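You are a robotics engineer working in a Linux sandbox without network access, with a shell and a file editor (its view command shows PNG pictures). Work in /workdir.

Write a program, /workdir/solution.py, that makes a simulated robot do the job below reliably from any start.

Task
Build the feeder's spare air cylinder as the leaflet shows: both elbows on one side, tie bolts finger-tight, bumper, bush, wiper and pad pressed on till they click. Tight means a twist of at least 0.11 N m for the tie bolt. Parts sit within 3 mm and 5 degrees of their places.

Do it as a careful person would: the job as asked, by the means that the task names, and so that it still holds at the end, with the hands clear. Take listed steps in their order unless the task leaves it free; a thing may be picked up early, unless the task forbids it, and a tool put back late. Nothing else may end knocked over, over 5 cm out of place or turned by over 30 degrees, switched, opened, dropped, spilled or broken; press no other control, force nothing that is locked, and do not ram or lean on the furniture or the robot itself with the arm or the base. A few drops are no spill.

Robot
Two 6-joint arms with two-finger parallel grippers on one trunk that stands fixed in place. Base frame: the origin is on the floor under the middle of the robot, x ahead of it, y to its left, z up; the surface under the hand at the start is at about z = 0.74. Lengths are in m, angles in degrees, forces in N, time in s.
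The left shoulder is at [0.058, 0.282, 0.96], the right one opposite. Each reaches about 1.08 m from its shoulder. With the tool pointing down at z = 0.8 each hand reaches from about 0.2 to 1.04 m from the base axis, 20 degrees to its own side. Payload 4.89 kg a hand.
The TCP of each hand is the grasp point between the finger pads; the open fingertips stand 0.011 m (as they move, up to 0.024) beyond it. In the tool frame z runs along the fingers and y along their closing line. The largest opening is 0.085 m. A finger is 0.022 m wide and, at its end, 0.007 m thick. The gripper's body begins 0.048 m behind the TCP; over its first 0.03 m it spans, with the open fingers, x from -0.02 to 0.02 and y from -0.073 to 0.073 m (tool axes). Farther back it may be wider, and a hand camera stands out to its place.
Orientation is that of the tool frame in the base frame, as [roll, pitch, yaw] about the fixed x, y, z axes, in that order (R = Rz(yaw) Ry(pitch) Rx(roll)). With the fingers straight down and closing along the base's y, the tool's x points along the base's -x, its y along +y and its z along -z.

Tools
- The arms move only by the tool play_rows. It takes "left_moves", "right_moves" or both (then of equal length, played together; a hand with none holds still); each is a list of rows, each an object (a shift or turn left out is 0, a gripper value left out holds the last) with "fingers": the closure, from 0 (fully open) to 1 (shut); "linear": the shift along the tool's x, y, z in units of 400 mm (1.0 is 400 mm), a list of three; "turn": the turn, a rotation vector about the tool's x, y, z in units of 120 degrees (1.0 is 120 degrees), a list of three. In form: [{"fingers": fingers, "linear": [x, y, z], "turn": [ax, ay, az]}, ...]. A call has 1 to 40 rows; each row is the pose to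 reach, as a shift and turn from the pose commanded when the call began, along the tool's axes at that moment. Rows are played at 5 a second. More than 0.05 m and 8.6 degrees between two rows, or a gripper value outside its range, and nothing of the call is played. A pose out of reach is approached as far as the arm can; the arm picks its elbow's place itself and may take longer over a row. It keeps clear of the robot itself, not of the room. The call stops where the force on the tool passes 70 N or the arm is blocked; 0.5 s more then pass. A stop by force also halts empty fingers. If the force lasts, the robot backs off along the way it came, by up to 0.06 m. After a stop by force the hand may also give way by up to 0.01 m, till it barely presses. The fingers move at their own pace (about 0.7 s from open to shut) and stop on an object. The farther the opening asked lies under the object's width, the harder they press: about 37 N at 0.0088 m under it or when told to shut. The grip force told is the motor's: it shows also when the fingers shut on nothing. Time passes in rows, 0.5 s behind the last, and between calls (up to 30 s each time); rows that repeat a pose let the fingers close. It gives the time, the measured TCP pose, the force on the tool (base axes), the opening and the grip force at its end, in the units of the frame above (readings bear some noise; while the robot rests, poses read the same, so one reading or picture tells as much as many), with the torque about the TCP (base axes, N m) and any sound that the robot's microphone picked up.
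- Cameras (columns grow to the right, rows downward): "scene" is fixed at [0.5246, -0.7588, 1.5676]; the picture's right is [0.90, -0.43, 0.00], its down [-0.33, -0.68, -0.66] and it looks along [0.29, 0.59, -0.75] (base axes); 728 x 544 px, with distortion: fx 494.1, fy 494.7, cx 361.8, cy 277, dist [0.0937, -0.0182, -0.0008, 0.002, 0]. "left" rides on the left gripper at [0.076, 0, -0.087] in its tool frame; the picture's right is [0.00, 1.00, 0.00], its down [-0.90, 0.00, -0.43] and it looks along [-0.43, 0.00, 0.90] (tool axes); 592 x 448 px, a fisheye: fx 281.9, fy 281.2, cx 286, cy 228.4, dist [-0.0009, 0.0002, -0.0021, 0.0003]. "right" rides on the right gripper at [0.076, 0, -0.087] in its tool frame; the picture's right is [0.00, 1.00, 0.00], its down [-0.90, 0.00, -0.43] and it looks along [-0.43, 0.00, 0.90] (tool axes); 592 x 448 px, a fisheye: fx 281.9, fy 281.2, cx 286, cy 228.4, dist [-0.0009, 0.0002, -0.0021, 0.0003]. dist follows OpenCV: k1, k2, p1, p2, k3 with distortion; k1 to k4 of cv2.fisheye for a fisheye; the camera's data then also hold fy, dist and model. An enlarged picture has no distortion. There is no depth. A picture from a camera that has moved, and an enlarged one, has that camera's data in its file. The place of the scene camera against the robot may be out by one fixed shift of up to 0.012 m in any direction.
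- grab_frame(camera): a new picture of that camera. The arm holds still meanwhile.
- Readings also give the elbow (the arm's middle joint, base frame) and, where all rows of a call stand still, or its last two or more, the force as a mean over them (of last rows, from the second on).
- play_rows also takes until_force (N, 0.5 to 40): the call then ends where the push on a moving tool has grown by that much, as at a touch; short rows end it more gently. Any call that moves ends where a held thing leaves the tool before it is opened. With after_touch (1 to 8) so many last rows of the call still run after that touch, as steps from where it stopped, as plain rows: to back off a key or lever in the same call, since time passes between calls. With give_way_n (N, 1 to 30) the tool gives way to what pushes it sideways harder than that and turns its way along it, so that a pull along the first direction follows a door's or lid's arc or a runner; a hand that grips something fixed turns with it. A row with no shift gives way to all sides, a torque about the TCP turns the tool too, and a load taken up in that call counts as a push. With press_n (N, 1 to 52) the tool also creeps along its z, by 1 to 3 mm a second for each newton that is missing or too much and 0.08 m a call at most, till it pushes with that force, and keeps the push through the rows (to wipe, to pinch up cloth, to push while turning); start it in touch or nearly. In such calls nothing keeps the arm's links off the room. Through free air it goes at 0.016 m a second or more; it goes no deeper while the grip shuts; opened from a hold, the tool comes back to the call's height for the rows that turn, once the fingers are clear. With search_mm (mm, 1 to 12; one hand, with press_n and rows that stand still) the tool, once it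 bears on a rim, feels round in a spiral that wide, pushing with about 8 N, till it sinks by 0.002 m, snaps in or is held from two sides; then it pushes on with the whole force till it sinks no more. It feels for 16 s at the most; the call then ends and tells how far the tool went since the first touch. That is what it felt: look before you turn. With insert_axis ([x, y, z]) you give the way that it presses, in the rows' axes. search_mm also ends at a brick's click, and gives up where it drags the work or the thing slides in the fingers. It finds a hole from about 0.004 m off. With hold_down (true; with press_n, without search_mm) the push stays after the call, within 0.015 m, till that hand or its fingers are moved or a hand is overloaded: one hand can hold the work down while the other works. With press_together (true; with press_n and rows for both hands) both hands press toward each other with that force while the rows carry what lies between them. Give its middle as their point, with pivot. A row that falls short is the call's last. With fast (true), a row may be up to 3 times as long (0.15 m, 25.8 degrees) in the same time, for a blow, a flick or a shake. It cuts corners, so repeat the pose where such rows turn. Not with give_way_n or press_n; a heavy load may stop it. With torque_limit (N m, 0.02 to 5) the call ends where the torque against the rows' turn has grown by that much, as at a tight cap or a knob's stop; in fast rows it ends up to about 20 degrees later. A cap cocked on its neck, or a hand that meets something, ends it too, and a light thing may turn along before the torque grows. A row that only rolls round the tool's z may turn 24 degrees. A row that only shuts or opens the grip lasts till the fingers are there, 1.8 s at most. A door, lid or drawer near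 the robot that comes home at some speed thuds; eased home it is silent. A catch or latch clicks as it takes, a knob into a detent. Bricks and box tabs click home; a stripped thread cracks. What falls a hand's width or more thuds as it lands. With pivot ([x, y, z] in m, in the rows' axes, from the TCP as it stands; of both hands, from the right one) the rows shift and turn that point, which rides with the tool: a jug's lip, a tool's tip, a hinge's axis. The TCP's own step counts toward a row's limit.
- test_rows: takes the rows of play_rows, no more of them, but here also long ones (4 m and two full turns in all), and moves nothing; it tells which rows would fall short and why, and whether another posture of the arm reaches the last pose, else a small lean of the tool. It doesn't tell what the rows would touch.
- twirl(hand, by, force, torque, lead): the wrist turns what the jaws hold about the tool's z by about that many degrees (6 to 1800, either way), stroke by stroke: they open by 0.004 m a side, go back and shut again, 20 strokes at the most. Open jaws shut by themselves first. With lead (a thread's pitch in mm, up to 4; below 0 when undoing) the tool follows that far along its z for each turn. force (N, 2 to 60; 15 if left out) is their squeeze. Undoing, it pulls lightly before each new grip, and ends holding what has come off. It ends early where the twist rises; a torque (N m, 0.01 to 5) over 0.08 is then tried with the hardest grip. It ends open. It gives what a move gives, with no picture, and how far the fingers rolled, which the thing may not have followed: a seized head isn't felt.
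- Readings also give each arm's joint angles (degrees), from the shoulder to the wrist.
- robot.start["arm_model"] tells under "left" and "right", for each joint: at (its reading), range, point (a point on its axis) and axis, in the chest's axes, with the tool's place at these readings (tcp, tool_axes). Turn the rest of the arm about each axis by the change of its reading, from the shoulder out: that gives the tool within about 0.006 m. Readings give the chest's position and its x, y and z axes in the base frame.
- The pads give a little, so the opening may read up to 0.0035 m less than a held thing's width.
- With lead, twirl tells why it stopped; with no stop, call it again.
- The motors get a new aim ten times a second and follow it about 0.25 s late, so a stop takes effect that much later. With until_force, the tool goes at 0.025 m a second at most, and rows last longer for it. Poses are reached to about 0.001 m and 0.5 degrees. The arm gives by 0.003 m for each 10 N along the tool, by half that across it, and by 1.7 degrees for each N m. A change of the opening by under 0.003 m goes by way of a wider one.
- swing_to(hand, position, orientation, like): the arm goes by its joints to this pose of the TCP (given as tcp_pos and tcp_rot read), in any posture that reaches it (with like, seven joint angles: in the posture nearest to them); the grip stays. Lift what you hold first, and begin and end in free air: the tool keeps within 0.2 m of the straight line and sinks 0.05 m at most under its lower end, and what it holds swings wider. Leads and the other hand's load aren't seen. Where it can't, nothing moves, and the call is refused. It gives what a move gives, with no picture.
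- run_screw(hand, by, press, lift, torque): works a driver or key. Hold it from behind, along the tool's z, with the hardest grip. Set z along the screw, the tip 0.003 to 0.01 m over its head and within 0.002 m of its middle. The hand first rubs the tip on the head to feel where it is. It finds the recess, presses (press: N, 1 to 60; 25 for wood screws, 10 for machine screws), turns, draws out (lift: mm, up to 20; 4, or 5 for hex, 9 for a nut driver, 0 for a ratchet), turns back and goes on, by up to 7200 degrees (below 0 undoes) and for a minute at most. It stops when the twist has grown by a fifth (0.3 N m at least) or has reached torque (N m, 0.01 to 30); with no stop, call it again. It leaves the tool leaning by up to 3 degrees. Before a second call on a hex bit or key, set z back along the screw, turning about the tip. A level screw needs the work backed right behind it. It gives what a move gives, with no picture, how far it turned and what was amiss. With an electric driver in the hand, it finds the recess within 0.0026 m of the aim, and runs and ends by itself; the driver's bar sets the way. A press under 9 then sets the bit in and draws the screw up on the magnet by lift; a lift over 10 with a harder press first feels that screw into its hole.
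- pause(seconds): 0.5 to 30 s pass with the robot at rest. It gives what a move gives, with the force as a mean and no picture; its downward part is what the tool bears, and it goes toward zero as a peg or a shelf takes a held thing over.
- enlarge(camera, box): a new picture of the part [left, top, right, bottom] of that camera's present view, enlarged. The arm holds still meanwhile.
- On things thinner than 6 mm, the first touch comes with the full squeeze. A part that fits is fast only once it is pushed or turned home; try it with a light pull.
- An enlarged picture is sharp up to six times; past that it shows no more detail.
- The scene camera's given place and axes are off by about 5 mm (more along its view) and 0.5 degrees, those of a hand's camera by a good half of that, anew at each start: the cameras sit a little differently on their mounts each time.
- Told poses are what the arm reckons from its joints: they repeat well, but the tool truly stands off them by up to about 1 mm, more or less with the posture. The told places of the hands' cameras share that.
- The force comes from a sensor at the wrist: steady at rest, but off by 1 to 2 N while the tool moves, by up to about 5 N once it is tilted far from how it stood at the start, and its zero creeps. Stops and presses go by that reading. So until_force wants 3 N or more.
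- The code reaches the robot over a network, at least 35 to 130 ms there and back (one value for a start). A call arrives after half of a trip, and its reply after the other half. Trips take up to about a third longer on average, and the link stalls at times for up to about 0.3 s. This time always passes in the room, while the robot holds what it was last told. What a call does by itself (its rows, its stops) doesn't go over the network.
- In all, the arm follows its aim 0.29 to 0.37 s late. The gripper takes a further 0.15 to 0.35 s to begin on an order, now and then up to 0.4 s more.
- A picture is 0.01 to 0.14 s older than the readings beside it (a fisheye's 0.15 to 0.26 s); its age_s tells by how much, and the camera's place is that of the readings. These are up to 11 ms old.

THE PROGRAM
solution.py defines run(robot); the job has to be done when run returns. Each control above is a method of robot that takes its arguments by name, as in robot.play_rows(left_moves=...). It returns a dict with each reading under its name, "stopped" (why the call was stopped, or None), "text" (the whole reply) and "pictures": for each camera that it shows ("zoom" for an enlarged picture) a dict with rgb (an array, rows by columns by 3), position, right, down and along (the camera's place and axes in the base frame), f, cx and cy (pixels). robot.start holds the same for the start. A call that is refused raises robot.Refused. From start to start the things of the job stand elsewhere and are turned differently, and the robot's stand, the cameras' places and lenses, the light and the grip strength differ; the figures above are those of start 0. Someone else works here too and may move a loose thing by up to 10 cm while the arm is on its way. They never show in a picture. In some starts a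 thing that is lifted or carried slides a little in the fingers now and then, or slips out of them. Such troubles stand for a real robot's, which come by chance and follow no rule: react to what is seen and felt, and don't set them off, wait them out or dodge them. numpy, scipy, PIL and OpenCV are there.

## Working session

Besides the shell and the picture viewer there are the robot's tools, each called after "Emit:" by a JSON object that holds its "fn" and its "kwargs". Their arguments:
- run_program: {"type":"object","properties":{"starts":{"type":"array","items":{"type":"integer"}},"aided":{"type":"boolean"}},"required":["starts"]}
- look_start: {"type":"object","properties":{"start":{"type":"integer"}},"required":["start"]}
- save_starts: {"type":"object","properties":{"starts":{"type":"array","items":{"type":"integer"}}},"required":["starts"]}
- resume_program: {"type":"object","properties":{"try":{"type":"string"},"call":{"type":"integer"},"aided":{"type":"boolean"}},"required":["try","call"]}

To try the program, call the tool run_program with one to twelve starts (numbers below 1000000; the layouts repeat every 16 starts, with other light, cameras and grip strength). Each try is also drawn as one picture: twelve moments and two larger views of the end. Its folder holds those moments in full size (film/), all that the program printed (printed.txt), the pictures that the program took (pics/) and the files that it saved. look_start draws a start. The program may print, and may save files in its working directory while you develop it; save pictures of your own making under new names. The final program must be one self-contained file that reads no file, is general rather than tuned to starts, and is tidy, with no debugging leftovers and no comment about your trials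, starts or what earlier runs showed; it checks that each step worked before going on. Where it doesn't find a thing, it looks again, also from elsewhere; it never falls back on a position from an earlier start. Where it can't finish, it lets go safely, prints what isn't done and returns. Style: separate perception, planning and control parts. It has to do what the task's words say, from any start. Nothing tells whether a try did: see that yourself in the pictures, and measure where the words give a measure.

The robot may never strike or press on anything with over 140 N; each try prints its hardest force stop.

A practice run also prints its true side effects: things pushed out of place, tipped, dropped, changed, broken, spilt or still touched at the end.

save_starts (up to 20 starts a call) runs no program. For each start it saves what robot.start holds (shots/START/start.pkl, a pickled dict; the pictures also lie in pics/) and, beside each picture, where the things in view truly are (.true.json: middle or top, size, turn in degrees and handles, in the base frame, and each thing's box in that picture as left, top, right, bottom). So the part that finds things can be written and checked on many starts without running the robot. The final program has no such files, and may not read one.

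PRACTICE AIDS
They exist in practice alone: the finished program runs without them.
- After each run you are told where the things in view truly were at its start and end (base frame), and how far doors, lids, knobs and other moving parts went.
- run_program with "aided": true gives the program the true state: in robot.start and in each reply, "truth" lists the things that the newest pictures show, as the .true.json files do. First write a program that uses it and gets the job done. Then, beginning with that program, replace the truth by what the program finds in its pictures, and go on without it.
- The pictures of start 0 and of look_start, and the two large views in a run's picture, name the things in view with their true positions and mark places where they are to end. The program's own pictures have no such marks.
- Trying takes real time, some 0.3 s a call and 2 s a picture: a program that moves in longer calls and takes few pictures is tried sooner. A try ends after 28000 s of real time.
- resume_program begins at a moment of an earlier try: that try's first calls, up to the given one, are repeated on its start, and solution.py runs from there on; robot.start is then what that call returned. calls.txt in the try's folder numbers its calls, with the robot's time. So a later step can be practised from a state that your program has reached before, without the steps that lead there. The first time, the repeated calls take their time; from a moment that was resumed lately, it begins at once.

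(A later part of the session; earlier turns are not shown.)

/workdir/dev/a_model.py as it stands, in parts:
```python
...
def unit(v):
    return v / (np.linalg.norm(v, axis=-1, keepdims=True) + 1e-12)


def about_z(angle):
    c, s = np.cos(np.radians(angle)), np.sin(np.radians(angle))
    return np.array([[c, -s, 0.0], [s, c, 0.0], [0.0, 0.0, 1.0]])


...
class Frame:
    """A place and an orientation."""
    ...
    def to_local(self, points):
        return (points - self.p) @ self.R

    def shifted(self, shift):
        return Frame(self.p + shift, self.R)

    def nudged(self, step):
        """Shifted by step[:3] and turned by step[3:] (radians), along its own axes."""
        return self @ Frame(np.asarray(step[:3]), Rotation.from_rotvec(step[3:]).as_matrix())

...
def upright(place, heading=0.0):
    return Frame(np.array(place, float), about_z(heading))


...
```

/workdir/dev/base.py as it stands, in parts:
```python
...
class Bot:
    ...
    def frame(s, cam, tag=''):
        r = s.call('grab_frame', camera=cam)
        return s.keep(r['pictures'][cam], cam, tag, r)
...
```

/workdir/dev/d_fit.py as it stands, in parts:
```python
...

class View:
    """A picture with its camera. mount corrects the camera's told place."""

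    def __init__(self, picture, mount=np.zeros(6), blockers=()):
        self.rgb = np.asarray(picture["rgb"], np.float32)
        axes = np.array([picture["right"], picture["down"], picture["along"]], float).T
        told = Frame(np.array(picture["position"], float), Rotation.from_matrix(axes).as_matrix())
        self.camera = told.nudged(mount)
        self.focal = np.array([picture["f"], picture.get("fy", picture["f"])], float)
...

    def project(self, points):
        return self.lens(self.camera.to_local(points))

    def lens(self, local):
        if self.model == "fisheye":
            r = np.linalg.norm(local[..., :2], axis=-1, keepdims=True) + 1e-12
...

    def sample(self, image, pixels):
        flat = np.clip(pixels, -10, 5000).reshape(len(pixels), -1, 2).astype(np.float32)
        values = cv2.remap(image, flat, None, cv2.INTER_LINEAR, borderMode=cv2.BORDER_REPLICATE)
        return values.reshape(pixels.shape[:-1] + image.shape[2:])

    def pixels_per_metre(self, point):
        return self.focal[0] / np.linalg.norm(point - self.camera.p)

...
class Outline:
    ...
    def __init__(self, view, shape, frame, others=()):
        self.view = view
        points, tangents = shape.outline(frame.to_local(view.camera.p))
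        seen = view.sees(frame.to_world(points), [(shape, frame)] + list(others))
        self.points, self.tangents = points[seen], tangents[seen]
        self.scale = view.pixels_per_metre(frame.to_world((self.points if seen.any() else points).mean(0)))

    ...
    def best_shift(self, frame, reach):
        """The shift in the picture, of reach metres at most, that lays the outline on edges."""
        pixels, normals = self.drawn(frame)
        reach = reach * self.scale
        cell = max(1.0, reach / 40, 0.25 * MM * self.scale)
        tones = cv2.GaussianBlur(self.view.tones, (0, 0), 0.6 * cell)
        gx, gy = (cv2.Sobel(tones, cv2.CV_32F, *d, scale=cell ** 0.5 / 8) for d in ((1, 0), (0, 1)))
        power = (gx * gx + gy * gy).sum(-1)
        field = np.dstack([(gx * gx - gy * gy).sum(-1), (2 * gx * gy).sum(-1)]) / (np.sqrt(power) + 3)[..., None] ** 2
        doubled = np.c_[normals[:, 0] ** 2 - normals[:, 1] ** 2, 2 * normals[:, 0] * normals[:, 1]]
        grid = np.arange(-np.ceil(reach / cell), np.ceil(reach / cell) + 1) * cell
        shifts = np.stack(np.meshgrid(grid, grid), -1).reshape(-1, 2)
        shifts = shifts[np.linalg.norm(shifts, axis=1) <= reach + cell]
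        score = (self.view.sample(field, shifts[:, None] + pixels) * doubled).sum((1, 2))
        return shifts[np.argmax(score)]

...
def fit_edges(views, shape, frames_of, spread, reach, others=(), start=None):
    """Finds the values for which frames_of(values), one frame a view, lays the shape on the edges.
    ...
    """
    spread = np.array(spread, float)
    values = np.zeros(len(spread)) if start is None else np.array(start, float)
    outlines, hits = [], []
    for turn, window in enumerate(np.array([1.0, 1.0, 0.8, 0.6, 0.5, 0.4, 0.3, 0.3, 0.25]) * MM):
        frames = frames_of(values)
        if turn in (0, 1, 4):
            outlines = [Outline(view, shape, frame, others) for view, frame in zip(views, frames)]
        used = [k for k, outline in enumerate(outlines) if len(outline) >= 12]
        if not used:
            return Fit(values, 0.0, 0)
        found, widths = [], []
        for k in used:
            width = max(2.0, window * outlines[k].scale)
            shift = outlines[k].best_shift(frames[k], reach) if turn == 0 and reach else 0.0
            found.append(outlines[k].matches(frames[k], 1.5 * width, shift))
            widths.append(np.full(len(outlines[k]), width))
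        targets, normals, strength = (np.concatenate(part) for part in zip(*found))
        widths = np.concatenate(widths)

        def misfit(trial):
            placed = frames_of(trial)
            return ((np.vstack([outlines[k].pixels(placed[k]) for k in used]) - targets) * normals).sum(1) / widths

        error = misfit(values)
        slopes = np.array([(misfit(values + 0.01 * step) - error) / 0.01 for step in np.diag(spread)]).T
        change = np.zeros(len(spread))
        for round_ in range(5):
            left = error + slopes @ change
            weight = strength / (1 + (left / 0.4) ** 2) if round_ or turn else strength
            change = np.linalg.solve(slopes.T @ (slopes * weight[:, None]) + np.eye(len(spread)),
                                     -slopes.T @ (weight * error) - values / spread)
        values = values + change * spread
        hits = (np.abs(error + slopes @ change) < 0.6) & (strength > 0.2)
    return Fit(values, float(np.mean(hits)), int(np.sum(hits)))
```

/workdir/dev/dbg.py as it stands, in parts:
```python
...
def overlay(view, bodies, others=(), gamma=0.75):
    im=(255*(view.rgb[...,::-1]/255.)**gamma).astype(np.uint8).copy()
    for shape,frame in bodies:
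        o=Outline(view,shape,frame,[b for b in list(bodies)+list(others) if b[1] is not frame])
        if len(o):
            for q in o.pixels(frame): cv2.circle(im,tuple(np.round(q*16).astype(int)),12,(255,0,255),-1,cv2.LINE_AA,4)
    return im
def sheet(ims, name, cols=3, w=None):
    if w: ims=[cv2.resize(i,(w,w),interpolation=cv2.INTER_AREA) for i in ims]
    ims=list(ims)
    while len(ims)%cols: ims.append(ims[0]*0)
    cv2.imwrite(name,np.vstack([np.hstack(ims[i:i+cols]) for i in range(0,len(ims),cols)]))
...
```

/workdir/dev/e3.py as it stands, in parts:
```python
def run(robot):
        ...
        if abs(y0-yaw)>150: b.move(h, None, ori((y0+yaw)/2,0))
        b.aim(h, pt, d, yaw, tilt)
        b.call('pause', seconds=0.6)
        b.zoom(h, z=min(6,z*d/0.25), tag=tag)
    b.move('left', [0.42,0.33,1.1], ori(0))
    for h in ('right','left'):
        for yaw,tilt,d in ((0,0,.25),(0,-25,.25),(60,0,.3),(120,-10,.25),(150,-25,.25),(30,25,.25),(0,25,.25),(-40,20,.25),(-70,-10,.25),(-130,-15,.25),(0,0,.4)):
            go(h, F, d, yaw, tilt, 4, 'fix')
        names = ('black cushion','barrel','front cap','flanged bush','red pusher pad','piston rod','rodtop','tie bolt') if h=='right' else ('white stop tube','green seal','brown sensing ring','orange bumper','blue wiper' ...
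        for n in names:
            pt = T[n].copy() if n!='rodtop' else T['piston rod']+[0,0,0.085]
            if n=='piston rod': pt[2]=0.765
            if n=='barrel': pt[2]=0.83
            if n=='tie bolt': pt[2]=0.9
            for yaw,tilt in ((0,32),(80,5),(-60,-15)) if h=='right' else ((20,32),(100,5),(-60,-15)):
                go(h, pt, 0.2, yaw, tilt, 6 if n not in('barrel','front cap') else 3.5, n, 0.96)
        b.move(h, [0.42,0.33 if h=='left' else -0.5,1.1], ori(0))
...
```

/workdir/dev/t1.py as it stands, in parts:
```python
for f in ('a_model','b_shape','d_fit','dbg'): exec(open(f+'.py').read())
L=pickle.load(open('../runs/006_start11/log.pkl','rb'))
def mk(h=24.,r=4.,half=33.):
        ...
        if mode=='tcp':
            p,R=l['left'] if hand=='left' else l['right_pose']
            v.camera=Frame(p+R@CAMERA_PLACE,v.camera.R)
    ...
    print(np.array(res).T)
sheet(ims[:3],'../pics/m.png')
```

View /workdir/pics/m.png

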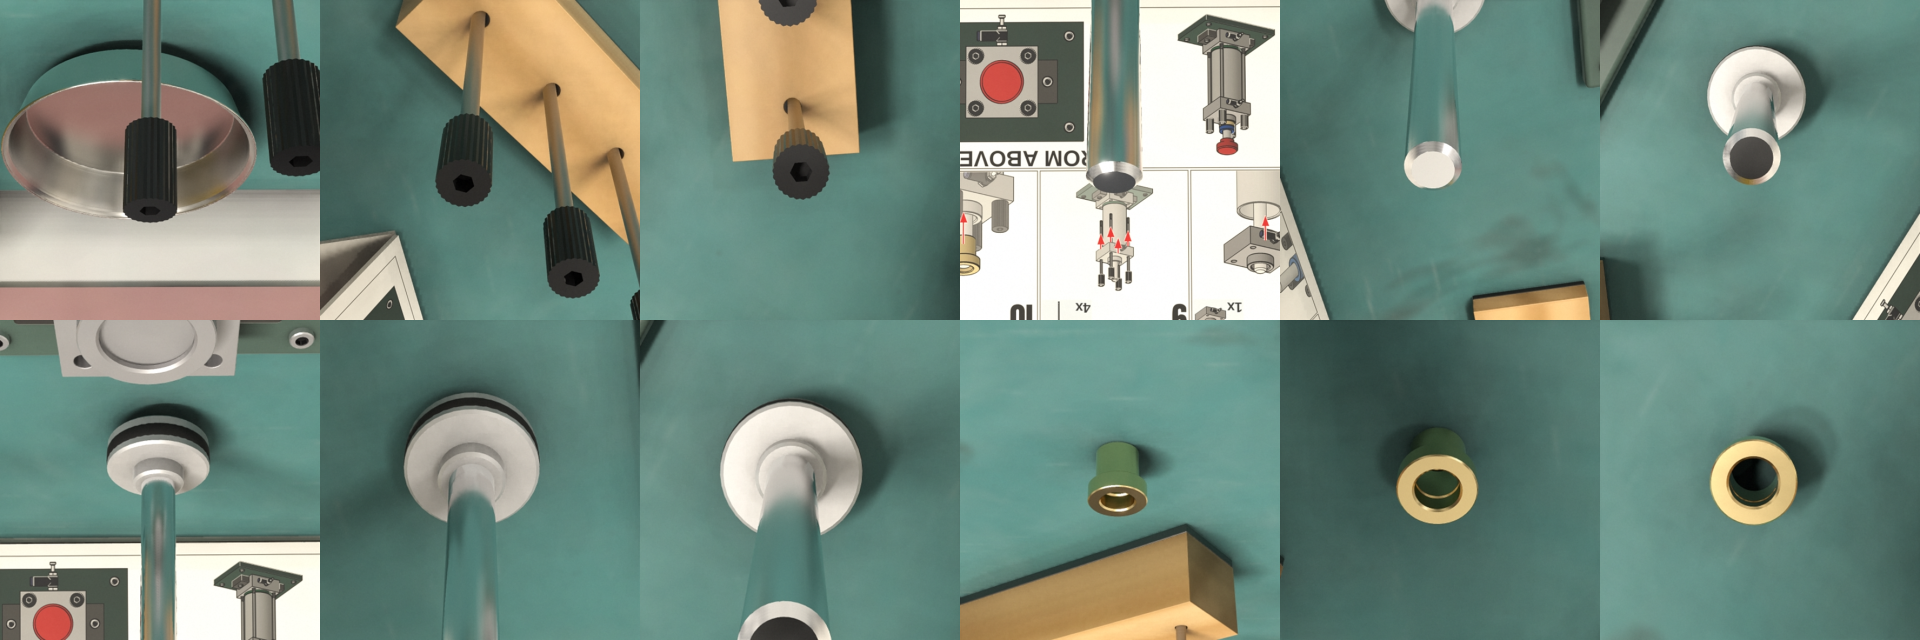

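```bash
cd /workdir/dev && cat > b_shape.py <<'EOF'


def in_boxes(points, boxes):
    inside = np.zeros(points.shape[:-1], bool)
    for box in boxes:
        inside |= ((points > box[:, 0]) & (points < box[:, 1])).all(-1)
    return inside


def box_surface(box, spacing):
    ticks = [np.linspace(low, high, int((high - low) / spacing) + 2) for low, high in box]
    grid = np.stack(np.meshgrid(*ticks), -1).reshape(-1, 3)
    return grid[~in_boxes(grid, [box + np.array([1e-6, -1e-6])])]


class Shape:
    """A thing as a turned profile (r, z; anticlockwise) and boxes, given in mm.

    Its origin is the middle of its foot. The first box is an end cap's square body; holes
    (x, y, z, r) are circles on faces that look up.
    """

    def __init__(self, profile, boxes=(), holes=()):
        self.profile = np.array(profile, float) * MM
        self.boxes = np.array(boxes, float).reshape(-1, 3, 2) * MM
        self.radius, self.height = self.profile.max(0)
        self.section = np.zeros((int(self.height / 1e-4) + 3, int(self.radius / 1e-4) + 3), np.uint8)
        cv2.fillPoly(self.section, [np.round(self.profile / 1e-4).astype(np.int32)], 1)
        sides = list(zip(self.profile, np.roll(self.profile, -1, axis=0)))
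        self.walls = [(a[0], a[1], b[1]) for a, b in sides if a[0] == b[0] and b[1] - a[1] > 2 * MM]
        edges = list(self._rims()) + list(self._box_edges()) + list(self._holes(holes))
        self.edges = [np.vstack(column) for column in zip(*edges)]
        skin = [self._circle(r, z, int(r / (0.6 * MM)) + 1)[0] for a, b in sides
                for r, z in np.linspace(a, b, int(np.linalg.norm(b - a) / (5 * MM)) + 1, endpoint=False)
                if np.linalg.norm(b - a) > 1.5 * MM]
        self.skin = np.vstack(skin + [box_surface(box, 6 * MM) for box in self.boxes])
        self.span = np.hypot(self.skin[:, 0], self.skin[:, 1]).max()

    @staticmethod
    def _circle(r, z, count):
        a = np.linspace(0, 2 * np.pi, count, endpoint=False)
        outward = np.c_[np.cos(a), np.sin(a), 0 * a]
        return r * outward + z * UP, outward

    def _rims(self):
        """Edges as (points, tangents, normals of the face on one side, normals of the other)."""
        normals = unit(np.roll(self.profile, -1, axis=0) - self.profile)[:, ::-1] * [1, -1]
        for (r, z), before, after in zip(self.profile, np.roll(normals, 1, axis=0), normals):
            if r > 0:
                points, out = self._circle(r, z, int(14 + 2 * r / MM))
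                yield points, np.cross(UP, out), before[0] * out + before[1] * UP, after[0] * out + after[1] * UP

    def _holes(self, holes):
        for x, y, z, r in np.array(holes, float).reshape(-1, 4) * MM:
            points, out = self._circle(r, z, 24)
            yield points + [x, y, 0], np.cross(UP, out), 0 * out + UP, 0 * out - UP

    def _box_edges(self):
        for (_, half), _, (low, high) in self.boxes[:1]:
            for side in range(4):
                out, along, _ = about_z(90 * side).T
                run = np.linspace(-0.94, 0.94, 24)[:, None] * half * along
                rise = np.linspace(low + 2 * MM, high - 2 * MM, 8)[:, None] * UP
                for points, *directions in ((half * out + run + high * UP, along, out, UP),
                                            (half * out + run + low * UP, along, out, -UP),
                                            (half * (out + along) + rise, UP, out, along)):
                    yield (points, *(0 * points + d for d in directions))

    def contains(self, points):
        r = np.round(np.hypot(points[..., 0], points[..., 1]) / 1e-4).astype(int)
        z = np.round(points[..., 2] / 1e-4).astype(int)
        rows, columns = self.section.shape
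        inside = (z >= 0) & (self.section[np.clip(z, 0, rows - 1), np.minimum(r, columns - 1)] > 0)
        return inside | in_boxes(points, self.boxes)

    def outline(self, eye):
        """Points and tangents of the edges that face eye, and which of them are contours."""
        points, tangents, first, second = self.edges
        facing = [((eye - points) * normals).sum(1) > 0 for normals in (first, second)]
        shown = facing[0] | facing[1]
        found = [(points[shown], tangents[shown], (facing[0] ^ facing[1])[shown])]
        away, bearing = np.hypot(eye[0], eye[1]), np.arctan2(eye[1], eye[0])
        for r, low, high in self.walls:
            if away > 1.5 * r:
                z = np.linspace(low + 0.5 * MM, high - 0.5 * MM, int(np.clip((high - low) / MM, 4, 70)))
                for a in (bearing - np.arccos(r / away), bearing + np.arccos(r / away)):
                    line = np.c_[r * np.cos(a) + 0 * z, r * np.sin(a) + 0 * z, z]
                    found.append((line, 0 * line + UP, np.ones(len(z), bool)))
        return [np.concatenate(column) for column in zip(*found)]


def ring_shape(inner, outer, height, lead=1.0, edge=0.4):
    return Shape([(inner + lead, 0), (outer - edge, 0), (outer, edge), (outer, height - edge),
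                  (outer - edge, height), (inner + lead, height), (inner, height - lead), (inner, lead)])


BOLT_PLACES = [(24, 24), (24, -24), (-24, 24), (-24, -24)]

FIXTURE = Shape(
    [(0, 40), (24.6, 40), (24.6, 49), (23.6, 50), (17.5, 50), (16.5, 49), (16.5, 47), (0, 47)],
    boxes=[(-33, 33, -33, 33, 10, 40), (-55, 55, -76, 76, 0, 10), (-18, 18, -49, 49, 10, 28),
           (-62, -33, -6, 6, 21, 33), (-47, -37, -26, 0, 22, 32)],
    holes=[(x, y, 40, 4.0) for x, y in BOLT_PLACES])


@dataclass(frozen=True, eq=False)
class Part:
    """A part of the cylinder. Heights are in mm: seat over the bench, the others over its foot."""
    name: str
    shape: Shape
    colour: str
    face: tuple        # inner radius, outer radius and height of the face that shows from above
    width: float       # across the place where it is gripped
    grip: float        # height of the fingers' lowest point
    tilts: tuple       # tilts of the hand that keep it clear of the rod, best first
    seat: float        # height of its foot when fitted
    mouths: tuple      # heights over the seat at which it enters a close fit, highest first
    clicks: bool = False


ANY_TILT, SLANTED = (0, 15, 25, 35), (45, 41, 49)

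CUSHION = Part("black cushion", ring_shape(6, 16, 12), "black", (7, 16, 12), 32, 4, ANY_TILT, 47, (3,))
SEAL = Part("green seal", ring_shape(25.1, 29.5, 5, 0.8), "green", (25.1, 29.5, 5), 59, 0, (0, 15, 25), 40, (19, 10))
ROD = Part("piston rod", Shape(
    [(0, 0), (4.6, 0), (5.6, 1), (5.6, 9), (23.5, 9), (24.5, 10), (24.5, 13.8), (24.5, 20.4), (24.5, 24), (23.5, 25),
     (12, 25), (12, 32), (11, 33), (8, 33), (8, 185), (6, 187), (0, 187)]),
    "grey", (13, 24.5, 25), 16, 158, (25, 15, 35, 0, 45), 50, (9,))
RING = Part("brown sensing ring", ring_shape(12.5, 22, 8), "brown", (13, 22, 8), 44, -1, SLANTED, 75, (162, 8))
BUMPER = Part("orange bumper", ring_shape(8.4, 20, 8), "orange", (9, 20, 8), 40, -1, SLANTED, 83, (154,), True)
TUBE = Part("white stop tube", ring_shape(8.5, 13.5, 22), "white", (9, 13.5, 22), 27, 3, SLANTED, 91, (146,))
BARREL = Part("barrel", ring_shape(25, 28.5, 110, 1.2), "grey", (25, 28.5, 110), 57, 76, SLANTED, 45, (192, 30, 5))
CAP = Part("front cap", Shape(
    [(12.4, 0), (23.6, 0), (24.6, 1), (24.6, 8), (16, 9), (16, 30), (16, 41.6), (15.6, 42), (12.4, 42), (11.4, 41),
     (11.4, 1)],
    boxes=[(-33, 33, -33, 33, 8, 30), (-62, -33, -6, 6, 13, 25), (-47, -37, -26, 0, 14, 24)],
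    holes=[(x, y, 30, 3.8) for x, y in BOLT_PLACES]),
    "grey", (12, 16, 42), 66, 9, (45, 41, 49, 37), 147, (90, 8))
BOLTS = [Part(f"tie bolt {k + 1}", Shape(
    [(0, 0), (2.4, 0), (3, 0.6), (3, 144), (7.5, 144), (7.5, 170), (2.7, 170), (2.7, 166), (0, 166)]),
    "black", (0, 7.5, 170), 15, 153, (15, 25, 0, 35, 45), 33, (144, 7)) for k in range(4)]
BUSH = Part("flanged bush", Shape(
    [(9.3, 0), (10.4, 0), (11, 0.6), (11, 22), (14.8, 22), (14.8, 28.5), (14.3, 29), (9.3, 29), (8.4, 28), (8.4, 1)]),
    "brass", (9, 14.8, 29), 29.6, 22.5, ANY_TILT, 167, (70, 22), True)
WIPER = Part("blue wiper", ring_shape(8.3, 14.5, 8), "blue", (9, 14.5, 8), 29, 1, ANY_TILT, 196, (41,), True)
PAD = Part("red pusher pad", Shape(
    [(9.4, 0), (13, 0), (13, 10.5), (20, 10.5), (20, 20), (18, 22), (0, 22), (0, 10), (8.4, 10), (8.4, 1)]),
    "red", (0, 20, 21), 40, 9, ANY_TILT, 227, (10,), True)

LEAFLET_ORDER = [CUSHION, SEAL, ROD, RING, BUMPER, TUBE, BARREL, CAP, *BOLTS, BUSH, WIPER, PAD]
ON_PEGS = (SEAL, RING, BUMPER, WIPER)
PEG_HEIGHT, HOLDER_FLOOR, HOLDER_HEIGHT = 0.018, 0.006, 0.05


def fingertip(opening):
    """How far the fingertips stand beyond the TCP."""
    return np.sqrt(0.0572 ** 2 - (opening / 2 - 0.0055) ** 2) - 0.0329


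class Gripper:
    """The fingers and their links at one opening, as boxes in the tool frame."""

    def __init__(self, opening, margin=0.0):
        w, tip = opening / 2, fingertip(opening)
        finger = np.array([[(-0.011, 0.011), (w, w + 0.0075), (tip - 0.038, tip)],
                           [(-0.011, 0.011), (w + 0.007, w + 0.014), (tip - 0.042, tip - 0.006)],
                           [(-0.0195, 0.0195), (w, w + 0.032), (tip - 0.058, tip - 0.039)],
                           [(-0.0195, 0.0195), (0.5 * w + 0.005, 0.061 + 0.3 * w), (-0.055, tip - 0.058)],
                           [(-0.0195, 0.0195), (-0.001, 0.065 + 0.2 * w), (-0.1, -0.048)]])
        other = finger.copy()
        other[:, 1] = -finger[:, 1, ::-1]
        self.boxes = np.vstack([finger, other]) + np.array([-margin, margin])

    def contains(self, points):
        return in_boxes(points, self.boxes)
EOF
python3 - <<'EOF'
s=open('d_fit.py').read()
a=s.index('class View:'); b=s.index('    def project(self, points):')
s=s[:a]+'''class Camera:
    """The lens of a picture, put at a frame whose axes are right, down and along."""

    def __init__(self, picture, frame):
        self.frame = frame
        self.focal = np.array([picture["f"], picture.get("fy", picture["f"])], float)
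        self.centre = np.array([picture["cx"], picture["cy"]], float)
        self.model, self.dist = picture.get("model"), picture.get("dist")
        self.size = np.array(np.shape(picture["rgb"])[1::-1])

'''+s[b:]
s=s.replace('''        return self.lens(self.camera.to_local(points))

    def lens(self, local):
''','''        local = self.frame.to_local(points)
''')
s=s.replace('''    def sample(self, image, pixels):''','''
def told_frame(picture):
    axes = np.array([picture["right"], picture["down"], picture["along"]], float).T
    return Frame(np.array(picture["position"], float), Rotation.from_matrix(axes).as_matrix())


class View(Camera):
    """A picture with its camera, and the bodies (shape, frame) of the robot that hide some of it."""

    def __init__(self, picture, frame, blockers=()):
        super().__init__(picture, frame)
        self.rgb = np.asarray(picture["rgb"], np.float32)
        self.tones = cv2.GaussianBlur(np.sqrt(self.rgb + 12) * 22, (0, 0), 0.9)
        self.blockers = list(blockers)

    def sample(self, image, pixels):''')
s=s.replace('self.camera.p','self.frame.p').replace('view.camera.p','view.frame.p')
s=s.replace('points, tangents = shape.outline(','points, tangents, contour = shape.outline(')
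s=s.replace('self.points, self.tangents = points[seen], tangents[seen]','self.points, self.tangents, self.contour = points[seen], tangents[seen], contour[seen]')
s=s.replace('''        widths = np.concatenate(widths)
''','''        widths = np.concatenate(widths)
        contour = np.concatenate([outlines[k].contour for k in used])
        trust = strength * np.where(contour, 1.0, 0.25)
''')
s=s.replace("weight = strength / (1 + (left / 0.4) ** 2) if round_ or turn else strength","weight = trust / (1 + (left / 0.4) ** 2) if round_ or turn else trust")
s=s.replace("hits = (np.abs(error + slopes @ change) < 0.6) & (strength > 0.2)","hits = ((np.abs(error + slopes @ change) < 0.8) & (strength > 0.2))[contour]")
s=s.replace("if len(outline) >= 12]","if outline.contour.sum() >= 12]")
s=s.replace("        grid = np.arange(-np.ceil(reach / cell)","        doubled *= np.where(self.contour, 1.0, 0.4)[:, None]\n        grid = np.arange(-np.ceil(reach / cell)")
open('d_fit.py','w').write(s)
EOF
cat > t2.py <<'EOF'
for f in ('a_model','b_shape','d_fit','dbg'): exec(open(f+'.py').read())
L=pickle.load(open('../runs/006_start11/log.pkl','rb'))
M={'right':np.array([2.107,1.646,-2.703,-1.954,1.641,0.814])*MM,'left':np.array([0.519,-3.964,2.396,1.024,2.103,0.592])*MM}
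def view(l):
    p,R=l['left'] if l['cam']=='left' else l['right_pose']
    return View(l,Frame(p+R@CAMERA_PLACE,told_frame(l).R).nudged(M[l['cam']]))
def views(n): return [view(l) for l in L if l['tag']==n]
T={t['name']:t['centre'] for l in L[::-1] for t in l['truth']}
T['front cap']=[0.689-0.0145*np.sin(np.radians(16)),-0.415+0.0145*np.cos(np.radians(16))]
T['tie bolt']=[0.787,-0.304]; T['fix']=[0.634-0.00886,-0.033-0.00735]
ims=[]
for p in [CUSHION,SEAL,ROD,RING,BUMPER,TUBE,BARREL,CAP,BOLTS[0],BUSH,WIPER,PAD,replace(CAP,name='fix',shape=FIXTURE)]:
    n=p.name.replace(' 1',''); sh=p.shape
    V=views(n)+(views('rodtop') if p is ROD else []); z=0.758 if p in ON_PEGS else 0.746 if p in BOLTS else 0.74
    F=upright([*T[n][:2],z],106 if p is CAP else 0)
    t=0.03 if p in BOLTS else 0.001
    ft=fit_edges(V,sh,lambda x:[F.nudged(x)]*len(V),[.003,.003,.003,t,t,0.02],0.003)
    f=F.nudged(ft.values); out=[]
    for v in V:
        g=fit_edges([v],sh,lambda x:[f.shifted(x)],[.003]*3,0.003); out.append((round(float(g.values@v.frame.axis*1000),2),round(g.support,2)))
    print(n,ft.values*1000,round(ft.support,2),out,len(sh.skin))
    if n in('front cap','tie bolt','flanged bush','red pusher pad','fix','piston rod'): ims.append(overlay(V[6 if n=='fix' else 0],[(sh,f)]))
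sheet(ims,'../pics/m.png',3)
EOF
time python3 t2.py
```

```text
black cushion [ 0.534  0.158 -0.46  -0.028  0.057  0.004] 0.96 [(0.8, 1.0), (0.53, 0.97), (0.06, 0.98)] 180
green seal [-0.23  -0.27   0.234 -0.322  0.16   0.091] 0.85 [(1.27, 0.84), (1.21, 0.9), (1.31, 0.95)] 185
piston rod [-0.022 -0.077 -0.172  0.178 -0.305  0.051] 0.87 [(2.38, 0.93), (1.77, 0.95), (1.15, 0.98), (1.37, 0.86), (-2.38, 0.94), (0.83, 0.97)] 933
brown sensing ring [-0.124 -0.006  0.019 -0.019 -0.033  0.004] 0.92 [(0.29, 0.88), (-0.08, 0.94), (0.16, 0.97)] 236
orange bumper [ 0.692  0.053  0.039 -0.005  0.01   0.001] 0.94 [(0.12, 0.9), (0.43, 0.99), (-0.12, 0.98)] 247
white stop tube [ 0.206  0.51   0.125 -0.036 -0.016 -0.007] 0.94 [(0.48, 1.0), (-0.34, 1.0), (-1.07, 1.0)] 228
barrel [ 0.315 -0.164  0.079  0.056  0.217  0.034] 1.0 [(0.66, 1.0), (0.27, 1.0), (1.1, 1.0)] 2157
front cap [ 0.118  0.229 -0.486  0.213 -0.031 -6.189] 0.78 [(-1.45, 0.78), (0.26, 0.95), (1.21, 0.9)] 1277
tie bolt [-0.347 -0.608 -0.029 -0.103 19.805  0.003] 0.74 [(0.6, 0.92), (1.64, 0.92), (1.21, 0.91)] 316
flanged bush [-0.275 -0.057 -0.579  0.003  0.     0.008] 0.75 [(0.76, 0.71), (0.6, 0.69), (1.64, 0.97)] 278
blue wiper [ 0.296  0.101  0.137 -0.011 -0.015 -0.003] 0.83 [(0.61, 0.89), (0.18, 0.9), (-0.33, 0.98)] 118
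red pusher pad [-0.243  0.688 -0.325  0.016 -0.159 -0.012] 0.93 [(-1.15, 0.94), (-1.02, 0.95), (-0.74, 1.0)] 354
fix [ 0.038  0.014 -0.236  0.113 -0.238  0.939] 0.84 [(0.53, 0.96), (0.54, 0.93), (1.23, 0.94), (0.75, 0.94), (0.43, 0.91), (1.2, 0.73), (0.29, 0.73), (1.16, 0.8), (0.61, 0.96), (0.32, 0.96), (0.24, 0.96), (-0.03, 0.95), (0.28, 0.92), (0.79, 0.94), (0.31, 0.96), (-0.12, 0.92), (0.65, 0.71), (-0.13, 0.75), (0.93, 0.76), (0.26, 0.96), (0.16, 0.94), (-0.16, 0.95)] 2654
real	0m6.153s
user	0m5.970s
sys	0m0.332s
```

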